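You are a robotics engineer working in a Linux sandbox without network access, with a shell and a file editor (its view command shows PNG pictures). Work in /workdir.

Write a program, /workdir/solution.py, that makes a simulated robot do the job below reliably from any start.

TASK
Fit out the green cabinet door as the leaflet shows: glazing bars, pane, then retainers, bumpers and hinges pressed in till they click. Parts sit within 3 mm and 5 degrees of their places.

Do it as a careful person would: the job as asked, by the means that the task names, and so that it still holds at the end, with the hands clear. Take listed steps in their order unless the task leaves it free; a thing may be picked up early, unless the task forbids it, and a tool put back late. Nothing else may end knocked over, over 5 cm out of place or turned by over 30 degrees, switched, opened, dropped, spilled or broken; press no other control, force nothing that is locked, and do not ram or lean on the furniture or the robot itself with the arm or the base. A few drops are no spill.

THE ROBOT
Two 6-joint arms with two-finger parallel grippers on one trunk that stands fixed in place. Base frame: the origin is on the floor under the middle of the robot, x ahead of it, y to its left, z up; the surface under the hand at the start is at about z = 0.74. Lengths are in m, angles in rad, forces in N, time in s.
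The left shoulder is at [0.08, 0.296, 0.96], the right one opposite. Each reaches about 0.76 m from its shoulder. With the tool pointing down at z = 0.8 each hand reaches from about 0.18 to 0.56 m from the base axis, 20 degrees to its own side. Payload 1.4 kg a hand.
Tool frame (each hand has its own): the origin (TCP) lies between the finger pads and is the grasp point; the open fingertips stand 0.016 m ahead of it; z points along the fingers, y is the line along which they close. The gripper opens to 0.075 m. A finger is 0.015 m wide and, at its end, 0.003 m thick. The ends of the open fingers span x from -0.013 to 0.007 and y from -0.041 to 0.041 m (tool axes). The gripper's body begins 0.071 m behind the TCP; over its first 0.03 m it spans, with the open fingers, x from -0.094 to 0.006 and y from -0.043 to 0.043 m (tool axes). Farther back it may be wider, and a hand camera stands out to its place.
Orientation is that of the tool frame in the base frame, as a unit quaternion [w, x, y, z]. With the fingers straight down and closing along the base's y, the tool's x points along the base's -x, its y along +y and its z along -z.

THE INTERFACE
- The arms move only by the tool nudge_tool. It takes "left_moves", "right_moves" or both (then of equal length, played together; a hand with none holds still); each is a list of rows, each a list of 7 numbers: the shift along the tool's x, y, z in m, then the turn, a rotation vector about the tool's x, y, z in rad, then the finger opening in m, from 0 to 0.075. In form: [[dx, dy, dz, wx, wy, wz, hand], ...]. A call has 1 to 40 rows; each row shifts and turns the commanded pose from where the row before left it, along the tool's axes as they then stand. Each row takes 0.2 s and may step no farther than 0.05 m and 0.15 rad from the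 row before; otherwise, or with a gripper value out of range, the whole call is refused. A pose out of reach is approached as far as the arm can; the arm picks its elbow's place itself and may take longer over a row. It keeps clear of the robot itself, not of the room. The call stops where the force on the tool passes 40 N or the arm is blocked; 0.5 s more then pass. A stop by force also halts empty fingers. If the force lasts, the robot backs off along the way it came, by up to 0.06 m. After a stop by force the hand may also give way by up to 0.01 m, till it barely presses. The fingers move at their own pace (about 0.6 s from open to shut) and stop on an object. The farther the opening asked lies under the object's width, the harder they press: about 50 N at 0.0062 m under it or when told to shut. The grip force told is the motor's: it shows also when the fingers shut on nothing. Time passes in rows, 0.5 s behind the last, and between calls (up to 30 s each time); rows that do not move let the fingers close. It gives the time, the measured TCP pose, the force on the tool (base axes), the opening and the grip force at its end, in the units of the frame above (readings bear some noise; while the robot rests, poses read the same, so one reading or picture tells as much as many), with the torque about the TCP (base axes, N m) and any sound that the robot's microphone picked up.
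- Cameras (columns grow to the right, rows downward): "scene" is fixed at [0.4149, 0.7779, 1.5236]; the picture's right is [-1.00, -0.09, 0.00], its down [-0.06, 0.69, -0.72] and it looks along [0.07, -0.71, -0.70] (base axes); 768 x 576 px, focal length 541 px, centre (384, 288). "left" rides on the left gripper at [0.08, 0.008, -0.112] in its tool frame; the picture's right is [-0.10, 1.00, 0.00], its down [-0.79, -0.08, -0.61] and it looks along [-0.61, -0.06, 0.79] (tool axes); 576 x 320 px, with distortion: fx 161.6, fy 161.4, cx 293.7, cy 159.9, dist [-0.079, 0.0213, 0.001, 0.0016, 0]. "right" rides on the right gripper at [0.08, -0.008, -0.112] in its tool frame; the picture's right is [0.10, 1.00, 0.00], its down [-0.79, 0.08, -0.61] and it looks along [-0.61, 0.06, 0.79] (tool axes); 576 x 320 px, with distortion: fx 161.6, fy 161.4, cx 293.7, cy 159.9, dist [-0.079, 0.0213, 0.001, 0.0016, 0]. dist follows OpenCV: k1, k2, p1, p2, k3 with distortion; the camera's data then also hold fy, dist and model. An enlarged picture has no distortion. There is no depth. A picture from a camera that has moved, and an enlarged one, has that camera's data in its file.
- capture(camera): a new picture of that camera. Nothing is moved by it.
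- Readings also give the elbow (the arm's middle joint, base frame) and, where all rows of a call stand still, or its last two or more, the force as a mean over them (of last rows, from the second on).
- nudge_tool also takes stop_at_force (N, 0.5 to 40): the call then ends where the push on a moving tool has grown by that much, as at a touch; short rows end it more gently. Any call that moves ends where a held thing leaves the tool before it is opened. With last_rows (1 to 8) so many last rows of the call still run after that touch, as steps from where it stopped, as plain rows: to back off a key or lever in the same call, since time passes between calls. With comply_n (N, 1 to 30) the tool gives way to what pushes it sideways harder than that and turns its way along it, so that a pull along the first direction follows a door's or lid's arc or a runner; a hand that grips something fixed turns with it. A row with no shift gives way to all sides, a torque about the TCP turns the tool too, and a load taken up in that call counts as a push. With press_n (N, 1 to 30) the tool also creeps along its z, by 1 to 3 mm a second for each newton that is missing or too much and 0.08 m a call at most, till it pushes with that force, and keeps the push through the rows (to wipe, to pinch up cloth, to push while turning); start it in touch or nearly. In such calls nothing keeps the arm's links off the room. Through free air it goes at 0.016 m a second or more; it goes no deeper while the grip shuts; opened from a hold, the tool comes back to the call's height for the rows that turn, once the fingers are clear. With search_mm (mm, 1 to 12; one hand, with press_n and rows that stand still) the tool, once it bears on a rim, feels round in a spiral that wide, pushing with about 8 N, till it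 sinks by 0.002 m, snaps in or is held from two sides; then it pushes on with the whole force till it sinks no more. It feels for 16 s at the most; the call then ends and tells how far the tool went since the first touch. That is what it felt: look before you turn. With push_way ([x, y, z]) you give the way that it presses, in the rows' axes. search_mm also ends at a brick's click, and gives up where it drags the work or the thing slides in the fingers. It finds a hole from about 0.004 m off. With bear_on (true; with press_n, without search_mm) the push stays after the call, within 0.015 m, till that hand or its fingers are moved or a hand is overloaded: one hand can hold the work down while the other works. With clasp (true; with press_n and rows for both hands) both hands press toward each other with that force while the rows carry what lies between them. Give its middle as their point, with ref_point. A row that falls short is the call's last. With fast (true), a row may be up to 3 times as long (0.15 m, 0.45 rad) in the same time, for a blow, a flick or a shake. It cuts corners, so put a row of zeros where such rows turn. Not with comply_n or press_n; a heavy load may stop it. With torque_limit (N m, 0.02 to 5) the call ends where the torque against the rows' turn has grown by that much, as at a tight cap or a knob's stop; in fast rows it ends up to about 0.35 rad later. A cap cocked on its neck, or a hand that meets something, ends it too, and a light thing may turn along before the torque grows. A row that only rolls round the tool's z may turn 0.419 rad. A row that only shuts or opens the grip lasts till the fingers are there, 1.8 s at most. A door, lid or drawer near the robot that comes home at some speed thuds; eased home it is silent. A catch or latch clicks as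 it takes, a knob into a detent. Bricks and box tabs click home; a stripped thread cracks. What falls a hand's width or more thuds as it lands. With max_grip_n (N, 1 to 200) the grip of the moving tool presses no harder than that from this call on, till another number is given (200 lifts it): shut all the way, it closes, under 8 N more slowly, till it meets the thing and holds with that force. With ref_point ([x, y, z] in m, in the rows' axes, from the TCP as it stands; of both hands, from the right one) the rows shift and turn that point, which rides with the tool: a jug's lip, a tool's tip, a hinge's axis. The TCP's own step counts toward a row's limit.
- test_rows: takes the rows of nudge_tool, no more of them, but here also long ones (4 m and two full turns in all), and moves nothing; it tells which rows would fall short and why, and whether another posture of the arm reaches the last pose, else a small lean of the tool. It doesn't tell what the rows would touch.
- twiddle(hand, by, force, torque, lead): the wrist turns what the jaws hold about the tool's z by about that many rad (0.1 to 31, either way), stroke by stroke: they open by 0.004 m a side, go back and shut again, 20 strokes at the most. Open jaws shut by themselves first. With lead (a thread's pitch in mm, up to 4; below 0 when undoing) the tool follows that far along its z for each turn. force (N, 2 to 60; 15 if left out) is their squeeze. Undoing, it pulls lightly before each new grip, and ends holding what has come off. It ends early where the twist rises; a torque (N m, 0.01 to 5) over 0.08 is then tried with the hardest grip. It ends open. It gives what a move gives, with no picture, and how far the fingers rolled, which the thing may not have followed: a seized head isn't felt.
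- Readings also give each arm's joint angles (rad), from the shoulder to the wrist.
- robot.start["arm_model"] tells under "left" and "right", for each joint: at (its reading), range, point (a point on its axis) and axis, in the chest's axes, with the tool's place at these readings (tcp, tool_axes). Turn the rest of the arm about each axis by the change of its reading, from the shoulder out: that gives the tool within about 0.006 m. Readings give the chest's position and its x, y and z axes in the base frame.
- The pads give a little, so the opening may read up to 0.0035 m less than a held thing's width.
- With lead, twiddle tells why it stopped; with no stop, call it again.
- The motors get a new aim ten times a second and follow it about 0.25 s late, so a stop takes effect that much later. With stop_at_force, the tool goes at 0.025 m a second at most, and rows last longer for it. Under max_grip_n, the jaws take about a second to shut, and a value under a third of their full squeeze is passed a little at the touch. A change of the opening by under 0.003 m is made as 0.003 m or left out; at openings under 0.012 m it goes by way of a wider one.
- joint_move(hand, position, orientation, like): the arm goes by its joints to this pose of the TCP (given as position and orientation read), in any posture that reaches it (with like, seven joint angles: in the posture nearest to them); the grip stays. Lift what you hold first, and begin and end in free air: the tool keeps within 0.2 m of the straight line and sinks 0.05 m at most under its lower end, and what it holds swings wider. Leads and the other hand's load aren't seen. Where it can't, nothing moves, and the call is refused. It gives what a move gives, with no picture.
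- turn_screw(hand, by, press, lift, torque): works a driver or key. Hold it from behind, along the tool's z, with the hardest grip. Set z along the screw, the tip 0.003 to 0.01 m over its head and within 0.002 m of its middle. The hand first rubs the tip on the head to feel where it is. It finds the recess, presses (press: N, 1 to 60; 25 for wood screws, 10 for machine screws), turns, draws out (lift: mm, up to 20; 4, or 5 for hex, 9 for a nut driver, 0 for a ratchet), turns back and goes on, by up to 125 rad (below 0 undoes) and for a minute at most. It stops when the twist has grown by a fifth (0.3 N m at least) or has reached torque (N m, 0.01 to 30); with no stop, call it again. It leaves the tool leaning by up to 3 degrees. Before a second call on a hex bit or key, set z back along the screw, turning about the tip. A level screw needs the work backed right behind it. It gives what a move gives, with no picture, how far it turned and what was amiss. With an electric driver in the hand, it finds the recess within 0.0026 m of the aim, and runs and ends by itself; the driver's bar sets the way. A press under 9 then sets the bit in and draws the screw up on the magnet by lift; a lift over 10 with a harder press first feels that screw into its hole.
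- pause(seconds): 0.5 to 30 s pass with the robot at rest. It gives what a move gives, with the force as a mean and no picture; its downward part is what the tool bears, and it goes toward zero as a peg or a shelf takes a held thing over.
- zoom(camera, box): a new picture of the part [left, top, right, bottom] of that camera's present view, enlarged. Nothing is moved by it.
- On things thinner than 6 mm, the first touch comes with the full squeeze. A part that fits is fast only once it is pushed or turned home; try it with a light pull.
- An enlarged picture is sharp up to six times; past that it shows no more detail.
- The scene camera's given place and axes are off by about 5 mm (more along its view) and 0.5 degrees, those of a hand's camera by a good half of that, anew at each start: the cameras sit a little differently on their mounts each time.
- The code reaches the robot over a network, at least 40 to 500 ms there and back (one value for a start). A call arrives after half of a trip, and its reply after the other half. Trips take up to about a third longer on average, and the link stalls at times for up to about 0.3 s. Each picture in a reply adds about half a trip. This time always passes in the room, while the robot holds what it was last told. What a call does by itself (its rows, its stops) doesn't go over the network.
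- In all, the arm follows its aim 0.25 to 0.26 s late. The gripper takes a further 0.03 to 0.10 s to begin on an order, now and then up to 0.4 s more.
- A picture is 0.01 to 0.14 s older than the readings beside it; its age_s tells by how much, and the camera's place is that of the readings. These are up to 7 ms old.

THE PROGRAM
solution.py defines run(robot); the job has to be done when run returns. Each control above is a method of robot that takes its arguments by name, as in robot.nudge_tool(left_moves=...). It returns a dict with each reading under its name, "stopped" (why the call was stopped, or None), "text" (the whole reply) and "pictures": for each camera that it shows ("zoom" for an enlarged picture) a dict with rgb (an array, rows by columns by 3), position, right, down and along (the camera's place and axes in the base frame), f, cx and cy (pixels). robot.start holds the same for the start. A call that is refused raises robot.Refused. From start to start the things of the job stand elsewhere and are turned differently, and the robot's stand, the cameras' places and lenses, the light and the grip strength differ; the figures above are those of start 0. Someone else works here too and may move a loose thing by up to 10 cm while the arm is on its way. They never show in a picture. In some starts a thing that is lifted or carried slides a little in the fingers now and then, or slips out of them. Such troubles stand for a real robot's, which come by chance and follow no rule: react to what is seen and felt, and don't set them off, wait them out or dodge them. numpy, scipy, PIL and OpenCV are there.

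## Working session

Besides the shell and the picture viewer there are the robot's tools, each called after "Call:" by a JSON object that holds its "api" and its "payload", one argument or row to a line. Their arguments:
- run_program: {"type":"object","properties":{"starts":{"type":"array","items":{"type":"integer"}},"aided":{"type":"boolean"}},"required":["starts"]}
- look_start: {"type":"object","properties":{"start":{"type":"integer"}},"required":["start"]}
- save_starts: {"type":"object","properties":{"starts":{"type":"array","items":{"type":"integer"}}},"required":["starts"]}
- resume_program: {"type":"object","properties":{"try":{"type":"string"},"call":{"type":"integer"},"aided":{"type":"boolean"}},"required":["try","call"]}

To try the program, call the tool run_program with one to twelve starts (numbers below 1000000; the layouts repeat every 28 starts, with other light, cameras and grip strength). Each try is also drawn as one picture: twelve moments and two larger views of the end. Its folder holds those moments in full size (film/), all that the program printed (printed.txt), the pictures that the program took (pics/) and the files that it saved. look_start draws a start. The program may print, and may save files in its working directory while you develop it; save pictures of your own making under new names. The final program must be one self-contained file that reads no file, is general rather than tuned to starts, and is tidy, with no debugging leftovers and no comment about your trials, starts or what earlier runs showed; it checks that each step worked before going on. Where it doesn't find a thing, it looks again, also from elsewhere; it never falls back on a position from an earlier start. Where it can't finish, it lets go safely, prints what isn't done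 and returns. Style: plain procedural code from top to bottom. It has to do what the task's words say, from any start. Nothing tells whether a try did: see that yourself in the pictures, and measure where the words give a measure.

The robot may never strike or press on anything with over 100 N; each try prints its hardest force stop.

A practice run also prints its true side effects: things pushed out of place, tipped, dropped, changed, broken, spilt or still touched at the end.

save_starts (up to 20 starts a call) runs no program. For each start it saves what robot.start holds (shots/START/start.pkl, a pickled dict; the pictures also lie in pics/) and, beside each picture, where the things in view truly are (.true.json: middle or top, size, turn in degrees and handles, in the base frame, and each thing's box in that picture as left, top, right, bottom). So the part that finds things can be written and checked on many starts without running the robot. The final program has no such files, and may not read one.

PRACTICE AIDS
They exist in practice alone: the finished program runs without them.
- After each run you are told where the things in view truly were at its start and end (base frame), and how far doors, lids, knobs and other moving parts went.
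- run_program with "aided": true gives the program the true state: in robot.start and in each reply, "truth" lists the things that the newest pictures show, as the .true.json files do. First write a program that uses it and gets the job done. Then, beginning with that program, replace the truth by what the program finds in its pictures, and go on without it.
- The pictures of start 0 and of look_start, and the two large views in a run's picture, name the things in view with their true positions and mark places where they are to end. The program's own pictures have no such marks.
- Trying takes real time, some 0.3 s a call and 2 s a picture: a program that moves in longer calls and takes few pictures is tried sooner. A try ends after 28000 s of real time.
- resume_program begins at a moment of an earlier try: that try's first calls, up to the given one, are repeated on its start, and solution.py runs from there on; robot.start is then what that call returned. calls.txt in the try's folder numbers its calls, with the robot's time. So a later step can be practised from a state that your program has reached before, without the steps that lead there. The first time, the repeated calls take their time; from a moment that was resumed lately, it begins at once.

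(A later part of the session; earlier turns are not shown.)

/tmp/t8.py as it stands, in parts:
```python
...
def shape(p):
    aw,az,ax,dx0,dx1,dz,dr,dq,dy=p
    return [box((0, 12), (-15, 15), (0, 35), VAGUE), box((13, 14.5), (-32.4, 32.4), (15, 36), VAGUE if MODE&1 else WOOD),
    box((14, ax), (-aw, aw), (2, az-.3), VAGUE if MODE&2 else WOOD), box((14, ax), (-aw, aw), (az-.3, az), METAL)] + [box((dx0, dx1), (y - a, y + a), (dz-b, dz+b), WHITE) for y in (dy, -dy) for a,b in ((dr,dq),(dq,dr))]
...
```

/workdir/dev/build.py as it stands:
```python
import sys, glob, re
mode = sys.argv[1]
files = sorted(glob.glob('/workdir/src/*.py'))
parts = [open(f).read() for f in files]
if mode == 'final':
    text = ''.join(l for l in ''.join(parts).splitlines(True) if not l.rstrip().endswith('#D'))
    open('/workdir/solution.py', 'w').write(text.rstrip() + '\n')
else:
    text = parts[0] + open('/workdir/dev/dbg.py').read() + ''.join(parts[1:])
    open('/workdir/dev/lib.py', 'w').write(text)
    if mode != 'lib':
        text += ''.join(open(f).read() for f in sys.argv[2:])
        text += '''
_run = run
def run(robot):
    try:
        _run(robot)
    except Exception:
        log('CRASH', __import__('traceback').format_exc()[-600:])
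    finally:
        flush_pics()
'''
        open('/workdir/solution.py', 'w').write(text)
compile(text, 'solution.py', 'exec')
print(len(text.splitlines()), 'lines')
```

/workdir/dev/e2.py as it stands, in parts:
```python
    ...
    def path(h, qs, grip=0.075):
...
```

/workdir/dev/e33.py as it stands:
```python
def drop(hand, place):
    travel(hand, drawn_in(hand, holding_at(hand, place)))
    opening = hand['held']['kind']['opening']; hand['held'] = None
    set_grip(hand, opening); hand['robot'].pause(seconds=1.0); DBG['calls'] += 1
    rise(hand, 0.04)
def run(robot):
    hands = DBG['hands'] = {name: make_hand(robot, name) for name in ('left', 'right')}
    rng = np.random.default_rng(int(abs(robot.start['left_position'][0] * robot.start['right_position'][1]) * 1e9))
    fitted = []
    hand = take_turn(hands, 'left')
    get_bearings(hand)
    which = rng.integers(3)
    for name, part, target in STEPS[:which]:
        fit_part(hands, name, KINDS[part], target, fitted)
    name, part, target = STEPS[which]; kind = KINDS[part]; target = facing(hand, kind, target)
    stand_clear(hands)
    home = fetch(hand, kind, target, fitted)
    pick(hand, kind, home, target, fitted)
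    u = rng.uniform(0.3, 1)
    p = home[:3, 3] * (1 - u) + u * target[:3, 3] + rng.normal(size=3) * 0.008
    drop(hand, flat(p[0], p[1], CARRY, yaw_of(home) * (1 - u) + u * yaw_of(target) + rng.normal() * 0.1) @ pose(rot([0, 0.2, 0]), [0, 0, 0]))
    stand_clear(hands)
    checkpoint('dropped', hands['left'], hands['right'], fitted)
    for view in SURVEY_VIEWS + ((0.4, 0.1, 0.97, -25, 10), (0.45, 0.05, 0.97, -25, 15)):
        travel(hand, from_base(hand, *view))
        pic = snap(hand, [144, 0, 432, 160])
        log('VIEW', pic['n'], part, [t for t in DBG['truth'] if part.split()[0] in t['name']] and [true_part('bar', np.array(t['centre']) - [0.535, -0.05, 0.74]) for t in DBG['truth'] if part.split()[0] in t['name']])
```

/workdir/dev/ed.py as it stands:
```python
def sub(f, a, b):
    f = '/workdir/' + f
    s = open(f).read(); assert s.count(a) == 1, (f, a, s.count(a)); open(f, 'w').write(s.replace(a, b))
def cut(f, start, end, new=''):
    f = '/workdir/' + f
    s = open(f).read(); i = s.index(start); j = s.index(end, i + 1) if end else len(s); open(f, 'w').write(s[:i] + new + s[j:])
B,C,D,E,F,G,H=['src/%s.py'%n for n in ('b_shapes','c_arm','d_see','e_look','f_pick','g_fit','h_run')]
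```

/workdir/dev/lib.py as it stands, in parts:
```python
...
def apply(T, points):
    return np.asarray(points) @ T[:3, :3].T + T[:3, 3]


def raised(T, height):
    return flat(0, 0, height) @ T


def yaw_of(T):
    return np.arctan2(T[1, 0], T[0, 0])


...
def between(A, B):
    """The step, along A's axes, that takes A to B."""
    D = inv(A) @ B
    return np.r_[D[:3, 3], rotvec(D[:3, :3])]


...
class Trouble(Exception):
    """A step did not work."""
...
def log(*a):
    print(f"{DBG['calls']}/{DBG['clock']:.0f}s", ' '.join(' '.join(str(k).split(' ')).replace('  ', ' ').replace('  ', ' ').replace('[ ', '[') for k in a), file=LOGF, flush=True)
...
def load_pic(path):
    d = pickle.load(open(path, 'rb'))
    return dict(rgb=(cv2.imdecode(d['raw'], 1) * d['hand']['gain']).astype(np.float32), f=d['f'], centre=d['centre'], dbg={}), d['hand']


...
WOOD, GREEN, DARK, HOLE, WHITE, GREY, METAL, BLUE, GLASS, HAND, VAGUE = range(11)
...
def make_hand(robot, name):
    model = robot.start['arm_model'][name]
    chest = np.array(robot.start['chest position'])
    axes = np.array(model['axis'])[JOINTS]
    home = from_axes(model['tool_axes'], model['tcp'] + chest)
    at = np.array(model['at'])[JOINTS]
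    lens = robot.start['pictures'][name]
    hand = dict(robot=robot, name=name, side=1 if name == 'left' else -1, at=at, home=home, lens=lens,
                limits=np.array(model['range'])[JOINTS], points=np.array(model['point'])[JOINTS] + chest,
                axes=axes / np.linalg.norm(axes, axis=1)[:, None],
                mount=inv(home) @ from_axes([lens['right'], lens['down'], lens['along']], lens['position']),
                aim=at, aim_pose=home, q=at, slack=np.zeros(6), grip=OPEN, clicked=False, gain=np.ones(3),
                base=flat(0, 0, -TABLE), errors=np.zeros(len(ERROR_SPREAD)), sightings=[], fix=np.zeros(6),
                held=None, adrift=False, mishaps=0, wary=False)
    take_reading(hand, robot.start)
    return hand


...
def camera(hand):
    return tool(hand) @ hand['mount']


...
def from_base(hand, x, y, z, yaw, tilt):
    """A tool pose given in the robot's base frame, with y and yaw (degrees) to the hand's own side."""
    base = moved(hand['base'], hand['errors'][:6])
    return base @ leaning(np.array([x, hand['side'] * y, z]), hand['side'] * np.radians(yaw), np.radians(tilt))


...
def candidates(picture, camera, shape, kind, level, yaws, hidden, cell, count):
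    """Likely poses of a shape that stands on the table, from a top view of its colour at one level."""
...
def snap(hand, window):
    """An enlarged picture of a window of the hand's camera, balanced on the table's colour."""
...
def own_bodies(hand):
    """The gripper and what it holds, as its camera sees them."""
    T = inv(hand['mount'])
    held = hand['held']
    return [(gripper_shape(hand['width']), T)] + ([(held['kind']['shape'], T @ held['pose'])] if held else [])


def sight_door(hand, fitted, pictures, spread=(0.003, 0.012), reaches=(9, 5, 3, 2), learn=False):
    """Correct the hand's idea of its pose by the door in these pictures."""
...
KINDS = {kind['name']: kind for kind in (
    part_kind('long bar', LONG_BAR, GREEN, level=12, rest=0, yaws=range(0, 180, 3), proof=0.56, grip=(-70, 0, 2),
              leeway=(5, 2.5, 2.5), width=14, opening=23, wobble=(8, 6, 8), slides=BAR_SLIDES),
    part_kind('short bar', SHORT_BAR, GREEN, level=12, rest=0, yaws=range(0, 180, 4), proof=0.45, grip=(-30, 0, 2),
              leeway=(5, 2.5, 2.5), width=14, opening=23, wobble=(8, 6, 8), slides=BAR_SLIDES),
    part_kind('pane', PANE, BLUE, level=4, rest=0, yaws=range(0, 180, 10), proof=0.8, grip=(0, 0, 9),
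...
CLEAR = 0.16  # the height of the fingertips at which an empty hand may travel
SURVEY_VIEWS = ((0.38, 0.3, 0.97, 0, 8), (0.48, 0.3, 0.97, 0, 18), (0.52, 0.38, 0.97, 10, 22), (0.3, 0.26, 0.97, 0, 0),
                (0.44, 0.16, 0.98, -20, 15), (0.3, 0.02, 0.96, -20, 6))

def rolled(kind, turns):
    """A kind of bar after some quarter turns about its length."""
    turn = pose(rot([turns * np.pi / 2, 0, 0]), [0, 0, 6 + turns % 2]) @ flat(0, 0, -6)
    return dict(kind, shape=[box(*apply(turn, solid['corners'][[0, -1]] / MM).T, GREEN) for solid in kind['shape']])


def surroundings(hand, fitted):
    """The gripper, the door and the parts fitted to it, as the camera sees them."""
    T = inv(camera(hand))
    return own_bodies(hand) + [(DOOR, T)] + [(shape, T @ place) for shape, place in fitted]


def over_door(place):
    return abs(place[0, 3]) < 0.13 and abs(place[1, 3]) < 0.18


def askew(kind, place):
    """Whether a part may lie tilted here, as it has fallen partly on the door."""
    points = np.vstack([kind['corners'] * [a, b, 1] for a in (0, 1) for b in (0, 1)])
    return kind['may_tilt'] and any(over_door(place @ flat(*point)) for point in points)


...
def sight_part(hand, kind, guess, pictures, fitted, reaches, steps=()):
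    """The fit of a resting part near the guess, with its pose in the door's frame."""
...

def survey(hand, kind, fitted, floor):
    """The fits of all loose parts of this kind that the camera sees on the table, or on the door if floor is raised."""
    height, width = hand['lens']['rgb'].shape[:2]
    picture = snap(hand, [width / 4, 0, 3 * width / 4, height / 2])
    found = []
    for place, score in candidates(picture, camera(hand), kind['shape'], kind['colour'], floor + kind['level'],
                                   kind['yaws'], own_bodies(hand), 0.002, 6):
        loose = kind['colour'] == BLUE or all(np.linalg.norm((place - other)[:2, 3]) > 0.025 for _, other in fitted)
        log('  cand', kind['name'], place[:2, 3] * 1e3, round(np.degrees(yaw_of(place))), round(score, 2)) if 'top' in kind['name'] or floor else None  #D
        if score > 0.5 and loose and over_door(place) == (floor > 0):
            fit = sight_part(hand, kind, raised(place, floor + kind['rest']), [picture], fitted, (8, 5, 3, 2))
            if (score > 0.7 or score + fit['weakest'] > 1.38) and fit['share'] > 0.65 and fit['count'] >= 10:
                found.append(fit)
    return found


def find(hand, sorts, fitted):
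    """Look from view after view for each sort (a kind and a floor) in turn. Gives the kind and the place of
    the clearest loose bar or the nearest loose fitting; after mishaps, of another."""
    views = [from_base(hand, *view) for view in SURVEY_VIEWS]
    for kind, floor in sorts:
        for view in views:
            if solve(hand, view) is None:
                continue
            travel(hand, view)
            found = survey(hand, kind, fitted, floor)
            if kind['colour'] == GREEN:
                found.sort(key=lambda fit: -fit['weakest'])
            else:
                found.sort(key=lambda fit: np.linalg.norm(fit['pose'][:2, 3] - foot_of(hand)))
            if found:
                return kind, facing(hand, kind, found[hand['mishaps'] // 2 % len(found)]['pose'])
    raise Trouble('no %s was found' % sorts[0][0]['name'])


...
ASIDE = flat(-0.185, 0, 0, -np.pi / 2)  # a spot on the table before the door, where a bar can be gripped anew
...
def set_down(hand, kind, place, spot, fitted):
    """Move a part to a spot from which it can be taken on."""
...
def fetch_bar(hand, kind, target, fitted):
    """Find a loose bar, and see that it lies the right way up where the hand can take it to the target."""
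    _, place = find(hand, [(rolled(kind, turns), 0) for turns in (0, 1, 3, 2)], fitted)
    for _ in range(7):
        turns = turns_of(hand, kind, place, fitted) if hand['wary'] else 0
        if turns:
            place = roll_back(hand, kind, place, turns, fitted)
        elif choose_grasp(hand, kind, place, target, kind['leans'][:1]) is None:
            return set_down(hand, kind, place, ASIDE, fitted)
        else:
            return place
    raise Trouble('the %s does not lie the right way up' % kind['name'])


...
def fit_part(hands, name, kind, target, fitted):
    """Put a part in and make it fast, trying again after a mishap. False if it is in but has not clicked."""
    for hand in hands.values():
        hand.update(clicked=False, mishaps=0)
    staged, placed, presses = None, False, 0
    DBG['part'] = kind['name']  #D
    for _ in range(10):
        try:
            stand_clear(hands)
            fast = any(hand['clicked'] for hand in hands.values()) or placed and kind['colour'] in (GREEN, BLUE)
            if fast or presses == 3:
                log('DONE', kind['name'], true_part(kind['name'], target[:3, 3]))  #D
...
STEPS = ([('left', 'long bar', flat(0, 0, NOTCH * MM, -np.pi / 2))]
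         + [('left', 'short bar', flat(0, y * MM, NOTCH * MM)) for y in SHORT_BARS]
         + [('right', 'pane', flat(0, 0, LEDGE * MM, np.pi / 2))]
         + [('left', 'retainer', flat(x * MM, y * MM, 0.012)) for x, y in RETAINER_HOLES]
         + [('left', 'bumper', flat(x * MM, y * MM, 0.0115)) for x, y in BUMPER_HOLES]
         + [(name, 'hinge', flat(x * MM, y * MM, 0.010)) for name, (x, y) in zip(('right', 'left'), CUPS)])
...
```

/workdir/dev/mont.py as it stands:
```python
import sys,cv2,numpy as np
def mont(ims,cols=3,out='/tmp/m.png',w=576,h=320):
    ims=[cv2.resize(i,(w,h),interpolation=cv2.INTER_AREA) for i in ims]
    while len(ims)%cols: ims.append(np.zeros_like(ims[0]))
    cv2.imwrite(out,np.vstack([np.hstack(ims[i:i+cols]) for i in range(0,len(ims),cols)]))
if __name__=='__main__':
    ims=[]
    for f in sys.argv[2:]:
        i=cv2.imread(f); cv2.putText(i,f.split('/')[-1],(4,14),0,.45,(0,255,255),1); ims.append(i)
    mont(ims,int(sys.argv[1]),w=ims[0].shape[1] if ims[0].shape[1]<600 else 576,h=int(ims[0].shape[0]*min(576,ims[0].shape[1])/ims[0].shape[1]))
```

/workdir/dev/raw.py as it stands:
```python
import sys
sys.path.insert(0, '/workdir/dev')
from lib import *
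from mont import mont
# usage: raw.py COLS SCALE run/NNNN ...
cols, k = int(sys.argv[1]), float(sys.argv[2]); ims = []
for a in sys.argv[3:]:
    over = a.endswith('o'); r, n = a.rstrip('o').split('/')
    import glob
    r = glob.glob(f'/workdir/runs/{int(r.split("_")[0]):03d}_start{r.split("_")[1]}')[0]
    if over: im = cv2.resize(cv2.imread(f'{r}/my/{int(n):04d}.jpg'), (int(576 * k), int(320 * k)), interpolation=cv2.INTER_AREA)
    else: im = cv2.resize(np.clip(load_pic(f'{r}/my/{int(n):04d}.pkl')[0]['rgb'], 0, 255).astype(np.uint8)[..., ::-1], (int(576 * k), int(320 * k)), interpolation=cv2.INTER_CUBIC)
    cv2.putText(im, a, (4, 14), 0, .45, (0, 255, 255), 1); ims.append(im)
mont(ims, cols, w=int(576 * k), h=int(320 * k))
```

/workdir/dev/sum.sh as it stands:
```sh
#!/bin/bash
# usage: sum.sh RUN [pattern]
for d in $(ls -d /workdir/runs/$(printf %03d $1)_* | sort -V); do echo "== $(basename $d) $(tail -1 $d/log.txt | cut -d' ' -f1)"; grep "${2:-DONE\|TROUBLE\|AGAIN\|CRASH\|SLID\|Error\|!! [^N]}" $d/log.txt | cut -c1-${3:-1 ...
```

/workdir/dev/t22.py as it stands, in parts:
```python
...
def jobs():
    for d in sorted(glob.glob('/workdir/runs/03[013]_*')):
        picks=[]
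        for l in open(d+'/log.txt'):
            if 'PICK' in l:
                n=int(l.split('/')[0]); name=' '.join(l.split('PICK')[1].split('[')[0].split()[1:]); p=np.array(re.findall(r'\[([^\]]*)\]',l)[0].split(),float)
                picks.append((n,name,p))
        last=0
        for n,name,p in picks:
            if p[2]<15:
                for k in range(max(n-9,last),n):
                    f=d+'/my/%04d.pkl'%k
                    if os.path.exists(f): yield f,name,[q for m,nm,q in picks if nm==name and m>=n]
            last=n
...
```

Call:
{"api": "run_program", "payload": {
  "starts": [56,57,58,60,61,63,64,65],
  "aided": true
}}

```text
start 56: the program ran to its end; ended at 107 s after 68 calls; force stops 0; side effects: none; picture: runs/071_start56/film.png
truly, at the start (base frame, m): long glazing bar middle [0.542, 0.179, 0.746], turned -3.0 degrees; short glazing bar middle [0.529, 0.218, 0.746], turned -91.0 degrees; short glazing bar middle [0.45, 0.289, 0.746], turned -86.0 degrees; clear pane middle [0.542, -0.392, 0.757], turned -24.0 degrees; glass retainer middle [0.396, 0.443, 0.758], turned -108.0 degrees; glass retainer middle [0.445, 0.426, 0.758], turned -108.0 degrees; glass retainer middle [0.495, 0.41, 0.758], turned -108.0 degrees; glass retainer middle [0.381, 0.397, 0.758], turned -108.0 degrees; stem bumper middle [0.43, 0.381, 0.757], turned -108.0 degrees; stem bumper middle [0.48, 0.364, 0.757], turned -108.0 degrees; cup hinge middle [0.655, 0.258, 0.78], turned -116.0 degrees; cup hinge middle [0.592, 0.398, 0.78], turned -95.0 degrees; fittings block middle [0.438, 0.404, 0.748], turned -108.0 degrees; green door frame middle [0.535, -0.05, 0.751], turned -90.0 degrees
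truly, at the end (base frame, m): long glazing bar middle [0.545, 0.024, 0.761], turned -83.0 degrees; short glazing bar middle [0.529, 0.218, 0.746], turned -91.0 degrees; short glazing bar middle [0.45, 0.289, 0.746], turned -86.0 degrees; clear pane middle [0.542, -0.392, 0.757], turned -24.0 degrees; glass retainer middle [0.396, 0.443, 0.758], turned -108.0 degrees; glass retainer middle [0.445, 0.426, 0.758], turned -108.0 degrees; glass retainer middle [0.495, 0.41, 0.758], turned -108.0 degrees; glass retainer middle [0.381, 0.397, 0.758], turned -108.0 degrees; stem bumper middle [0.43, 0.381, 0.757], turned -108.0 degrees; stem bumper middle [0.48, 0.364, 0.757], turned -108.0 degrees; cup hinge middle [0.655, 0.258, 0.78], turned -116.0 degrees; cup hinge middle [0.592, 0.398, 0.78], turned -95.0 degrees; green door frame middle [0.535, -0.05, 0.751], turned -90.0 degrees; fittings block middle [0.438, 0.404, 0.748], turned -108.0 degrees

start 57: the program ran to its end; ended at 168 s after 123 calls; force stops 0; side effects: none; picture: runs/071_start57/film.png
truly, at the start (base frame, m): long glazing bar middle [0.5, 0.211, 0.746], turned 0.0 degrees; short glazing bar middle [0.496, 0.253, 0.746], turned -88.0 degrees; short glazing bar middle [0.49, 0.169, 0.746], turned -93.0 degrees; clear pane middle [0.656, -0.392, 0.757], turned -19.0 degrees; glass retainer middle [0.373, 0.402, 0.758], turned -86.0 degrees; glass retainer middle [0.425, 0.406, 0.758], turned -86.0 degrees; glass retainer middle [0.477, 0.409, 0.758], turned -86.0 degrees; glass retainer middle [0.376, 0.354, 0.758], turned -86.0 degrees; stem bumper middle [0.428, 0.358, 0.757], turned -86.0 degrees; stem bumper middle [0.48, 0.362, 0.757], turned -86.0 degrees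; cup hinge middle [0.713, 0.276, 0.78], turned -88.0 degrees; cup hinge middle [0.638, 0.318, 0.78], turned -63.0 degrees; fittings block middle [0.426, 0.382, 0.748], turned -86.0 degrees; green door frame middle [0.535, -0.05, 0.751], turned -90.0 degrees
truly, at the end (base frame, m): long glazing bar middle [0.535, -0.05, 0.751], turned -90.0 degrees; short glazing bar middle [0.507, 0.112, 0.768], turned -86.0 degrees; short glazing bar middle [0.49, 0.169, 0.746], turned -93.0 degrees; clear pane middle [0.656, -0.392, 0.757], turned -19.0 degrees; glass retainer middle [0.373, 0.402, 0.758], turned -86.0 degrees; glass retainer middle [0.425, 0.406, 0.758], turned -86.0 degrees; glass retainer middle [0.477, 0.409, 0.758], turned -86.0 degrees; glass retainer middle [0.376, 0.354, 0.758], turned -86.0 degrees; stem bumper middle [0.428, 0.358, 0.757], turned -86.0 degrees; stem bumper middle [0.48, 0.362, 0.757], turned -86.0 degrees; cup hinge middle [0.713, 0.276, 0.78], turned -88.0 degrees; cup hinge middle [0.638, 0.318, 0.78], turned -63.0 degrees; green door frame middle [0.535, -0.05, 0.751], turned -90.0 degrees; leaflet middle [0.81, -0.001, 0.873], turned -85.0 degrees; fittings block middle [0.426, 0.382, 0.748], turned -86.0 degrees

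start 58: the program ran to its end; ended at 100 s after 64 calls; force stops 0; side effects: none; picture: runs/071_start58/film.png
truly, at the start (base frame, m): long glazing bar middle [0.406, 0.196, 0.746], turned -6.0 degrees; short glazing bar middle [0.445, 0.242, 0.746], turned -88.0 degrees; short glazing bar middle [0.538, 0.295, 0.746], turned -87.0 degrees; clear pane middle [0.503, -0.374, 0.757], turned 19.0 degrees; glass retainer middle [0.393, 0.441, 0.758], turned -103.0 degrees; glass retainer middle [0.444, 0.429, 0.758], turned -103.0 degrees; glass retainer middle [0.494, 0.417, 0.758], turned -103.0 degrees; glass retainer middle [0.382, 0.394, 0.758], turned -103.0 degrees; stem bumper middle [0.433, 0.382, 0.757], turned -103.0 degrees; stem bumper middle [0.483, 0.371, 0.757], turned -103.0 degrees; cup hinge middle [0.685, 0.273, 0.78], turned -95.0 degrees; cup hinge middle [0.624, 0.384, 0.78], turned -122.0 degrees; fittings block middle [0.438, 0.406, 0.748], turned -103.0 degrees; green door frame middle [0.535, -0.05, 0.751], turned -90.0 degrees
truly, at the end (base frame, m): long glazing bar middle [0.512, -0.024, 0.758], turned -87.0 degrees; short glazing bar middle [0.445, 0.242, 0.746], turned -88.0 degrees; short glazing bar middle [0.538, 0.295, 0.746], turned -87.0 degrees; clear pane middle [0.503, -0.374, 0.757], turned 19.0 degrees; glass retainer middle [0.393, 0.441, 0.758], turned -103.0 degrees; glass retainer middle [0.382, 0.394, 0.758], turned -103.0 degrees; stem bumper middle [0.433, 0.382, 0.757], turned -103.0 degrees; cup hinge middle [0.685, 0.273, 0.78], turned -95.0 degrees; cup hinge middle [0.624, 0.384, 0.78], turned -122.0 degrees; green door frame middle [0.535, -0.05, 0.751], turned -90.0 degrees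; fittings block middle [0.438, 0.406, 0.748], turned -103.0 degrees; leaflet middle [0.854, -0.053, 0.873], turned -82.0 degrees

start 60: the program ran to its end; ended at 96 s after 66 calls; force stops 0; side effects: none; picture: runs/071_start60/film.png
truly, at the start (base frame, m): long glazing bar middle [0.538, 0.188, 0.746], turned 1.0 degrees; short glazing bar middle [0.502, 0.253, 0.746], turned -86.0 degrees; short glazing bar middle [0.483, 0.318, 0.746], turned -92.0 degrees; clear pane middle [0.459, -0.384, 0.757], turned 7.0 degrees; glass retainer middle [0.38, 0.435, 0.758], turned -99.0 degrees; glass retainer middle [0.432, 0.427, 0.758], turned -99.0 degrees; glass retainer middle [0.483, 0.419, 0.758], turned -99.0 degrees; glass retainer middle [0.373, 0.388, 0.758], turned -99.0 degrees; stem bumper middle [0.424, 0.38, 0.757], turned -99.0 degrees; stem bumper middle [0.475, 0.371, 0.757], turned -99.0 degrees; cup hinge middle [0.626, 0.266, 0.78], turned -77.0 degrees; cup hinge middle [0.672, 0.382, 0.78], turned -102.0 degrees; fittings block middle [0.428, 0.403, 0.748], turned -99.0 degrees; green door frame middle [0.535, -0.05, 0.751], turned -90.0 degrees
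truly, at the end (base frame, m): long glazing bar middle [0.547, 0.112, 0.768], turned -41.0 degrees; short glazing bar middle [0.502, 0.253, 0.746], turned -86.0 degrees; short glazing bar middle [0.483, 0.318, 0.746], turned -92.0 degrees; clear pane middle [0.459, -0.384, 0.757], turned 7.0 degrees; glass retainer middle [0.38, 0.435, 0.758], turned -99.0 degrees; glass retainer middle [0.432, 0.427, 0.758], turned -99.0 degrees; glass retainer middle [0.483, 0.419, 0.758], turned -99.0 degrees; glass retainer middle [0.373, 0.388, 0.758], turned -99.0 degrees; stem bumper middle [0.424, 0.38, 0.757], turned -99.0 degrees; stem bumper middle [0.475, 0.371, 0.757], turned -99.0 degrees; cup hinge middle [0.626, 0.266, 0.78], turned -77.0 degrees; cup hinge middle [0.672, 0.382, 0.78], turned -102.0 degrees; green door frame middle [0.535, -0.05, 0.751], turned -90.0 degrees; leaflet middle [0.802, -0.13, 0.873], turned -91.0 degrees; fittings block middle [0.428, 0.403, 0.748], turned -99.0 degrees

start 61: the program ran to its end; ended at 186 s after 127 calls; force stops 0; side effects: none; picture: runs/071_start61/film.png
truly, at the start (base frame, m): long glazing bar middle [0.462, 0.194, 0.746], turned -3.0 degrees; short glazing bar middle [0.443, 0.243, 0.746], turned -97.0 degrees; short glazing bar middle [0.49, 0.284, 0.746], turned -91.0 degrees; clear pane middle [0.577, -0.406, 0.757], turned -28.0 degrees; glass retainer middle [0.423, 0.384, 0.758], turned -65.0 degrees; glass retainer middle [0.47, 0.406, 0.758], turned -65.0 degrees; glass retainer middle [0.517, 0.428, 0.758], turned -65.0 degrees; glass retainer middle [0.443, 0.341, 0.758], turned -65.0 degrees; stem bumper middle [0.49, 0.363, 0.757], turned -65.0 degrees; stem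 bumper middle [0.537, 0.385, 0.757], turned -65.0 degrees; cup hinge middle [0.614, 0.26, 0.78], turned -97.0 degrees; cup hinge middle [0.608, 0.401, 0.78], turned -83.0 degrees; green door frame middle [0.535, -0.05, 0.751], turned -90.0 degrees; fittings block middle [0.48, 0.384, 0.748], turned -65.0 degrees
truly, at the end (base frame, m): long glazing bar middle [0.535, -0.05, 0.751], turned -90.0 degrees; short glazing bar middle [0.443, 0.243, 0.746], turned -97.0 degrees; short glazing bar middle [0.452, -0.087, 0.766], turned -69.0 degrees; clear pane middle [0.577, -0.406, 0.757], turned -28.0 degrees; glass retainer middle [0.423, 0.384, 0.758], turned -65.0 degrees; glass retainer middle [0.47, 0.406, 0.758], turned -65.0 degrees; glass retainer middle [0.517, 0.428, 0.758], turned -65.0 degrees; glass retainer middle [0.443, 0.341, 0.758], turned -65.0 degrees; stem bumper middle [0.49, 0.363, 0.757], turned -65.0 degrees; stem bumper middle [0.537, 0.385, 0.757], turned -65.0 degrees; cup hinge middle [0.614, 0.26, 0.78], turned -97.0 degrees; cup hinge middle [0.608, 0.401, 0.78], turned -83.0 degrees; green door frame middle [0.535, -0.05, 0.751], turned -90.0 degrees; fittings block middle [0.48, 0.384, 0.748], turned -65.0 degrees

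start 63: the program ran to its end; ended at 200 s after 138 calls; force stops 0; side effects: none; picture: runs/071_start63/film.png
truly, at the start (base frame, m): long glazing bar middle [0.498, 0.176, 0.746], turned 2.0 degrees; short glazing bar middle [0.507, 0.228, 0.746], turned -77.0 degrees; short glazing bar middle [0.47, 0.292, 0.746], turned -87.0 degrees; clear pane middle [0.653, -0.369, 0.757], turned 16.0 degrees; glass retainer middle [0.351, 0.417, 0.758], turned -101.0 degrees; glass retainer middle [0.402, 0.407, 0.758], turned -101.0 degrees; glass retainer middle [0.453, 0.397, 0.758], turned -101.0 degrees; glass retainer middle [0.342, 0.37, 0.758], turned -101.0 degrees; stem bumper middle [0.393, 0.36, 0.757], turned -101.0 degrees; stem bumper middle [0.444, 0.35, 0.757], turned -101.0 degrees; cup hinge middle [0.684, 0.263, 0.78], turned -68.0 degrees; cup hinge middle [0.681, 0.395, 0.78], turned -78.0 degrees; fittings block middle [0.397, 0.383, 0.748], turned -101.0 degrees; green door frame middle [0.535, -0.05, 0.751], turned -90.0 degrees
truly, at the end (base frame, m): long glazing bar middle [0.534, -0.049, 0.751], turned -90.0 degrees; short glazing bar middle [0.507, 0.228, 0.746], turned -77.0 degrees; short glazing bar middle [0.503, 0.084, 0.769], turned -7.0 degrees; clear pane middle [0.653, -0.369, 0.757], turned 16.0 degrees; glass retainer middle [0.351, 0.417, 0.758], turned -101.0 degrees; glass retainer middle [0.402, 0.407, 0.758], turned -101.0 degrees; glass retainer middle [0.453, 0.397, 0.758], turned -101.0 degrees; glass retainer middle [0.342, 0.37, 0.758], turned -101.0 degrees; stem bumper middle [0.393, 0.36, 0.757], turned -101.0 degrees; stem bumper middle [0.444, 0.35, 0.757], turned -101.0 degrees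; cup hinge middle [0.684, 0.263, 0.78], turned -68.0 degrees; cup hinge middle [0.681, 0.395, 0.78], turned -78.0 degrees; green door frame middle [0.535, -0.05, 0.751], turned -90.0 degrees; fittings block middle [0.397, 0.383, 0.748], turned -101.0 degrees
Trying again: the long bar is no longer where it was.

start 64: the program ran to its end; ended at 270 s after 203 calls; force stops 0; side effects: none; picture: runs/071_start64/film.png
truly, at the start (base frame, m): long glazing bar middle [0.538, 0.179, 0.746], turned 1.0 degrees; short glazing bar middle [0.498, 0.254, 0.746], turned -86.0 degrees; short glazing bar middle [0.482, 0.306, 0.746], turned -93.0 degrees; clear pane middle [0.536, -0.371, 0.757], turned -12.0 degrees; glass retainer middle [0.459, 0.408, 0.758], turned -90.0 degrees; glass retainer middle [0.511, 0.408, 0.758], turned -90.0 degrees; glass retainer middle [0.563, 0.408, 0.758], turned -90.0 degrees; glass retainer middle [0.459, 0.36, 0.758], turned -90.0 degrees; stem bumper middle [0.511, 0.36, 0.757], turned -90.0 degrees; stem bumper middle [0.563, 0.36, 0.757], turned -90.0 degrees; cup hinge middle [0.669, 0.266, 0.78], turned -112.0 degrees; cup hinge middle [0.626, 0.366, 0.78], turned -101.0 degrees; fittings block middle [0.511, 0.384, 0.748], turned -90.0 degrees; green door frame middle [0.535, -0.05, 0.751], turned -90.0 degrees
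truly, at the end (base frame, m): long glazing bar middle [0.534, -0.049, 0.751], turned -90.0 degrees; short glazing bar middle [0.534, -0.09, 0.751], turned -90.0 degrees; short glazing bar middle [0.531, 0.055, 0.765], turned -88.0 degrees; clear pane middle [0.536, -0.371, 0.757], turned -12.0 degrees; glass retainer middle [0.459, 0.408, 0.758], turned -90.0 degrees; glass retainer middle [0.511, 0.408, 0.758], turned -90.0 degrees; glass retainer middle [0.563, 0.408, 0.758], turned -90.0 degrees; glass retainer middle [0.459, 0.36, 0.758], turned -90.0 degrees; stem bumper middle [0.511, 0.36, 0.757], turned -90.0 degrees; stem bumper middle [0.563, 0.36, 0.757], turned -90.0 degrees; cup hinge middle [0.669, 0.266, 0.78], turned -112.0 degrees; cup hinge middle [0.626, 0.366, 0.78], turned -101.0 degrees; green door frame middle [0.534, -0.049, 0.751], turned -90.0 degrees; fittings block middle [0.511, 0.384, 0.748], turned -90.0 degrees

start 65: the program ran to its end; ended at 164 s after 125 calls; force stops 0; side effects: none; picture: runs/071_start65/film.png
truly, at the start (base frame, m): long glazing bar middle [0.508, 0.186, 0.746], turned -6.0 degrees; short glazing bar middle [0.502, 0.243, 0.746], turned -83.0 degrees; short glazing bar middle [0.505, 0.287, 0.746], turned -90.0 degrees; clear pane middle [0.532, -0.401, 0.757], turned 16.0 degrees; glass retainer middle [0.448, 0.393, 0.758], turned -77.0 degrees; glass retainer middle [0.499, 0.404, 0.758], turned -77.0 degrees; glass retainer middle [0.55, 0.416, 0.758], turned -77.0 degrees; glass retainer middle [0.459, 0.346, 0.758], turned -77.0 degrees; stem bumper middle [0.509, 0.357, 0.757], turned -77.0 degrees; stem bumper middle [0.56, 0.369, 0.757], turned -77.0 degrees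; cup hinge middle [0.634, 0.258, 0.78], turned -97.0 degrees; cup hinge middle [0.696, 0.376, 0.78], turned -110.0 degrees; green door frame middle [0.535, -0.05, 0.751], turned -90.0 degrees; fittings block middle [0.504, 0.381, 0.748], turned -77.0 degrees
truly, at the end (base frame, m): long glazing bar middle [0.535, -0.049, 0.751], turned -90.0 degrees; short glazing bar middle [0.502, 0.243, 0.746], turned -83.0 degrees; short glazing bar middle [0.542, -0.034, 0.763], turned 50.0 degrees; clear pane middle [0.532, -0.401, 0.757], turned 16.0 degrees; glass retainer middle [0.448, 0.393, 0.758], turned -77.0 degrees; glass retainer middle [0.499, 0.404, 0.758], turned -77.0 degrees; glass retainer middle [0.55, 0.416, 0.758], turned -77.0 degrees; glass retainer middle [0.459, 0.346, 0.758], turned -77.0 degrees; cup hinge middle [0.634, 0.258, 0.78], turned -97.0 degrees; cup hinge middle [0.696, 0.376, 0.78], turned -110.0 degrees; green door frame middle [0.535, -0.05, 0.751], turned -90.0 degrees; leaflet middle [0.812, 0.02, 0.873], turned -84.0 degrees; fittings block middle [0.504, 0.381, 0.748], turned -77.0 degrees
```

```bash
cd /workdir; dev/sum.sh 71 "TROUBLE\|CRASH\|Error" 130; L=""; for d in runs/071*; do grep VIEW $d/log.txt | sed -n 7p | cut -c1-120; n=$(grep VIEW $d/log.txt | sed -n 7p | cut -d' ' -f3); L="$L 71_${d##*start}/$n"; done; python3 dev/raw.py 3 0.9 $L
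```

```text
== 071_start56 68/107s
== 071_start57 123/167s
== 071_start58 64/100s
== 071_start60 66/96s
== 071_start61 127/186s
== 071_start63 138/200s
34/53s TROUBLE the long bar is no longer where it was ['-8 219 6 y2 t0', '-28 278 6 y-77 t0', '-65 342 6 y-87 t0']
== 071_start64 203/270s
== 071_start65 125/164s
66/104s VIEW 66 long bar ['10 74 21 y-83 t7']
121/165s VIEW 121 short bar ['-28 162 28 y-86 t0', '-45 219 6 y-93 t0']
62/97s VIEW 62 long bar ['-23 26 18 y-87 t5']
64/94s VIEW 64 long bar ['12 162 28 y-41 t180']
125/183s VIEW 125 short bar ['-92 293 6 y-97 t0', '-83 -37 26 y-69 t12']
136/198s VIEW 136 short bar ['-28 278 6 y-77 t0', '-32 134 29 y-7 t90']
201/268s VIEW 201 short bar ['-1 -40 11 y-90 t0', '-4 105 25 y-88 t2']
123/161s VIEW 123 short bar ['-33 293 6 y-83 t0', '7 16 23 y50 t165']
```

View /tmp/m.png

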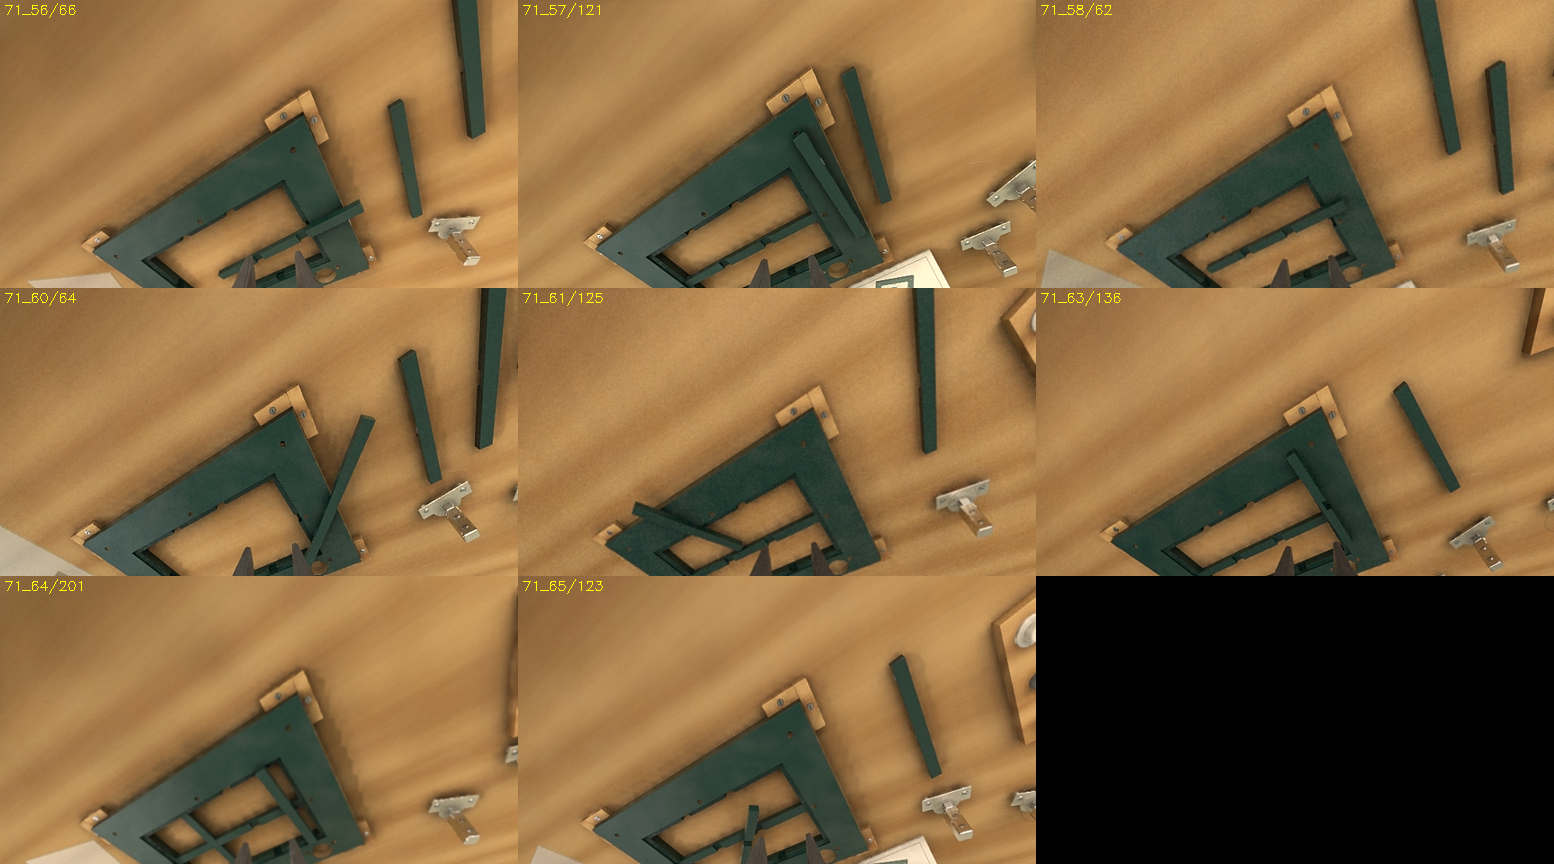

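```bash
cd /workdir; python3 dev/build.py lib; cat > /tmp/t2.py <<'E'
import sys, glob, re; sys.path.insert(0,'/workdir/dev')
from lib import *
from multiprocessing import Pool
def one(d):
    out=[d]
    fitted=pickle.load(open(d+'/ck_dropped.pkl','rb'))[1][-1]
    views=[l for l in open(d+'/log.txt') if 'VIEW' in l]
    tr=[np.array(t.replace('y','').replace('t','').split(),float) for l in views for t in re.findall(r"'([^']*)'",l)]
    tr=[t for t in tr if t[2]>15][0]
    kind=KINDS['long bar' if 'long' in views[0] else 'short bar']
    out.append(str(tr))
    for l in views[4:]:
        pic,hand=load_pic(d+'/my/%04d.pkl'%int(l.split()[2]))
        ok=sight_door(hand,fitted,[pic],(0.005,0.02),(12,8,5,3))
        row=[]
        for place,score in candidates(pic,camera(hand),kind['shape'],GREEN,0.030,kind['yaws'],surroundings(hand,fitted),0.002,6):
            if not askew(kind,place): continue
            fit=sight_part(hand,kind,raised(place,0.018),[pic],fitted,(8,5,3,2))
            c=apply(fit['pose'],[0,0,0.006])*1e3
            row.append('%.2f sh%.2f w%.2f n%d err%s'%(score,fit['share'],fit['weakest'],fit['count'],(c-tr[:3]).round().astype(int).tolist()))
        out.append('   %s %s'%(ok,' | '.join(row[:3])))
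    return '\n'.join(out)
with Pool(8) as p: print('\n'.join(p.map(one,sorted(glob.glob('/workdir/runs/071*')))))
E
OMP_NUM_THREADS=1 python3 /tmp/t2.py
```

```text
1657 lines
/workdir/runs/071_start56
[ 10.  74.  21. -83.   7.]
   True 0.63 sh0.67 w0.57 n138 err[0, 13, 0] | 0.60 sh0.84 w0.82 n185 err[2, -1, -3] | 0.53 sh0.56 w0.20 n122 err[-3, 37, 2]
   True 
   True 0.53 sh0.62 w0.48 n120 err[-2, 16, 3] | 0.52 sh0.83 w0.81 n157 err[3, 0, -4]
   True 0.69 sh0.82 w0.81 n225 err[3, 1, -4] | 0.65 sh0.64 w0.25 n184 err[-2, 13, 2] | 0.57 sh0.60 w0.00 n138 err[4, -25, -4]
/workdir/runs/071_start57
[-28. 162.  28. -86.   0.]
   True 0.42 sh0.85 w0.16 n121 err[24, -157, -9]
   True 
   True 0.41 sh0.88 w0.53 n140 err[25, -141, -12]
   True 0.43 sh0.92 w0.52 n162 err[26, -144, -12] | 0.43 sh0.86 w0.20 n159 err[25, -171, -11]
/workdir/runs/071_start58
[-23.  26.  18. -87.   5.]
   True 0.66 sh0.84 w0.42 n161 err[-1, 23, 2] | 0.62 sh0.78 w0.25 n163 err[0, -26, 0] | 0.62 sh0.94 w0.79 n236 err[0, 0, -1]
   True 
   True 0.70 sh0.86 w0.51 n175 err[-2, 15, 3] | 0.65 sh0.82 w0.21 n180 err[2, -25, -4] | 0.60 sh0.93 w0.71 n197 err[1, -2, -1]
   True 0.71 sh0.87 w0.56 n200 err[0, 12, 1] | 0.67 sh0.78 w0.11 n193 err[2, -22, -5] | 0.62 sh0.66 w0.07 n157 err[0, 42, 0]
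/workdir/runs/071_start60
[ 12. 162.  28. -41. 180.]
   True 
   True 0.39 sh0.87 w0.56 n157 err[5, 2, -6]
   True 
   True 0.40 sh0.82 w0.69 n244 err[0, 0, -1] | 0.38 sh0.77 w0.29 n177 err[-45, 42, -5] | 0.38 sh0.70 w0.27 n223 err[-24, 21, -1]
/workdir/runs/071_start61
[-83. -37.  26. -69.  12.]
   True 0.52 sh0.93 w0.85 n145 err[-1, -4, -3]
   True 
   True 0.48 sh0.90 w0.56 n121 err[1, -3, -3]
   True 0.51 sh0.97 w0.87 n135 err[1, -7, -8] | 0.42 sh0.59 w0.00 n116 err[-20, -14, -2] | 0.40 sh0.74 w0.08 n105 err[25, 10, -3]
/workdir/runs/071_start63
[-32. 134.  29.  -7.  90.]
   True 0.42 sh0.86 w0.22 n120 err[28, -129, -11]
   True 
   True 
   True 
/workdir/runs/071_start64
[ -4. 105.  25. -88.   2.]
   True 0.60 sh0.94 w0.29 n145 err[-18, -3, -3] | 0.59 sh0.97 w0.62 n167 err[4, -3, -4] | 0.51 sh0.81 w0.27 n122 err[-42, -5, -3]
   True 0.39 sh1.00 w0.83 n61 err[-57, -3, 5] | 0.36 sh0.73 w0.00 n47 err[-29, -2, 2] | 0.36 sh0.86 w0.83 n63 err[1, 0, 3]
   True 0.55 sh0.73 w0.05 n104 err[-23, -2, 0] | 0.55 sh0.82 w0.67 n118 err[3, 0, 1] | 0.48 sh0.76 w0.45 n96 err[-49, -3, 0]
   True 0.52 sh0.86 w0.50 n67 err[1, 0, 4] | 0.52 sh0.85 w0.00 n52 err[-26, -2, -1] | 0.45 sh0.91 w0.55 n48 err[-49, -3, -1]
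/workdir/runs/071_start65
[  7.  16.  23.  50. 165.]
   True 0.50 sh0.82 w0.23 n55 err[4, -1, 5]
   True 
   True 
   True 0.52 sh0.76 w0.25 n77 err[6, -5, 1] | 0.49 sh0.65 w0.00 n85 err[-14, 14, -1]
```

```bash
cd /workdir/dev; cat > /tmp/ed5.py <<'E'
from ed import *
cut(F, "def survey(", "def find(", '''def is_loose(kind, place, fitted):
    """Whether what shows at this place on the door is other than a part already fitted."""
    offs = [between(other, place) for _, other in fitted]
    if kind['colour'] == GREEN:
        return all(abs(off[1]) > 0.012 or abs(np.sin(off[5])) > 0.15 for off in offs)
    return kind['colour'] == BLUE or all(np.linalg.norm(off[:2]) > 0.025 for off in offs)


def survey(hand, kind, fitted, floor):
    """The fits of all loose parts of this kind that the camera sees on the table, or on the door if floor is raised."""
    height, width = hand['lens']['rgb'].shape[:2]
    picture = snap(hand, [width / 4, 0, 3 * width / 4, height / 2])
    hidden, ease, found = own_bodies(hand), 0, []
    if floor and kind['colour'] == GREEN:
        # A bar has the door's colour, so only its stretches that lie clear of the door can give it away.
        if not sight_door(hand, fitted, [picture], (0.005, 0.02), (12, 8, 5, 3)):
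            return []
        hidden, ease = surroundings(hand, fitted), 0.13
    for place, score in candidates(picture, camera(hand), kind['shape'], kind['colour'], floor + kind['level'],
                                   kind['yaws'], hidden, 0.002, 6):
        log('  cand', kind['name'], place[:2, 3] * 1e3, round(np.degrees(yaw_of(place))), round(score, 2)) if 'top' in kind['name'] or floor else None  #D
        if score > 0.5 - ease and over_door(place) == (floor > 0) and (not floor or is_loose(kind, place, fitted)):
            fit = sight_part(hand, kind, raised(place, floor + kind['rest']), [picture], fitted, (8, 5, 3, 2))
            likely = score > 0.7 or score + fit['weakest'] > 1.38 - 5 * ease
            if likely and fit['share'] > 0.65 + ease / 2 and fit['count'] >= 10:
                found.append(fit)
    return found


''')
sub(F, '''    views = [from_base(hand, *view) for view in SURVEY_VIEWS]
    for kind, floor in sorts:
        for view in views:
            if solve''', '''    for kind, floor in sorts:
        for view in [from_base(hand, *view) for view in (DOOR_VIEWS if floor else TABLE_VIEWS)]:
            if solve''')
cut(F, "SURVEY_VIEWS = ", "\n\ndef rolled", '''TABLE_VIEWS = ((0.38, 0.3, 0.97, 0, 8), (0.48, 0.3, 0.97, 0, 18), (0.52, 0.38, 0.97, 10, 22), (0.3, 0.26, 0.97, 0, 0),
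               (0.44, 0.16, 0.98, -20, 15), (0.3, 0.02, 0.96, -20, 6))
DOOR_VIEWS = ((0.5, 0.06, 0.97, -20, 20), (0.44, 0.16, 0.98, -20, 15), (0.46, -0.02, 0.97, -35, 20),
              (0.3, 0.02, 0.96, -20, 6))
''')
sub(H, '''    _, place = find(hand, [(rolled(kind, turns), 0) for turns in (0, 1, 3, 2)], fitted)
''', '''    sorts = [(rolled(kind, turns), 0) for turns in (0, 1, 3, 2)]
    sorts.insert(0 if hand['dropped'] else len(sorts), (kind, 0.018))
    _, place = find(hand, sorts, fitted)
    if askew(kind, place):
        place = set_down(hand, dict(kind, may_sink=np.inf), place, ASIDE, fitted)
''')
sub(C, '''                hand['held'] = None
                raise Trouble('a part slipped''', '''                hand.update(held=None, dropped=True)
                raise Trouble('a part slipped''')
sub(C, "held=None, adrift=False, mishaps=0, wary=False)", "held=None, adrift=False, mishaps=0, dropped=False, wary=False)")
sub(H, "hand.update(clicked=False, mishaps=0)", "hand.update(clicked=False, dropped=False, mishaps=0)")
E
PYTHONPATH=. python3 /tmp/ed5.py; python3 - <<'E'
s=open('/workdir/dev/e33.py').read()
s=s[:s.index("    for view in SURVEY_VIEWS")]+'''    log('DROPPED', part)
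    hand.update(wary=True)
    global fetch
    _fetch = fetch
    def fetch(h, *a):
        if len(fitted) == which: h['dropped'] = True
        return _fetch(h, *a)
    for name, part, target in STEPS[which:max(which + 1, 3 * (which > 0))]:
        fit_part(hands, name, KINDS[part], target, fitted)
'''
s=s.replace("    global fetch\n","").replace("def run(robot):\n","def run(robot):\n    global fetch\n")
open('/workdir/dev/e34.py','w').write(s)
E
cd ..; python3 dev/build.py dev dev/e34.py
```

```text
1717 lines
```

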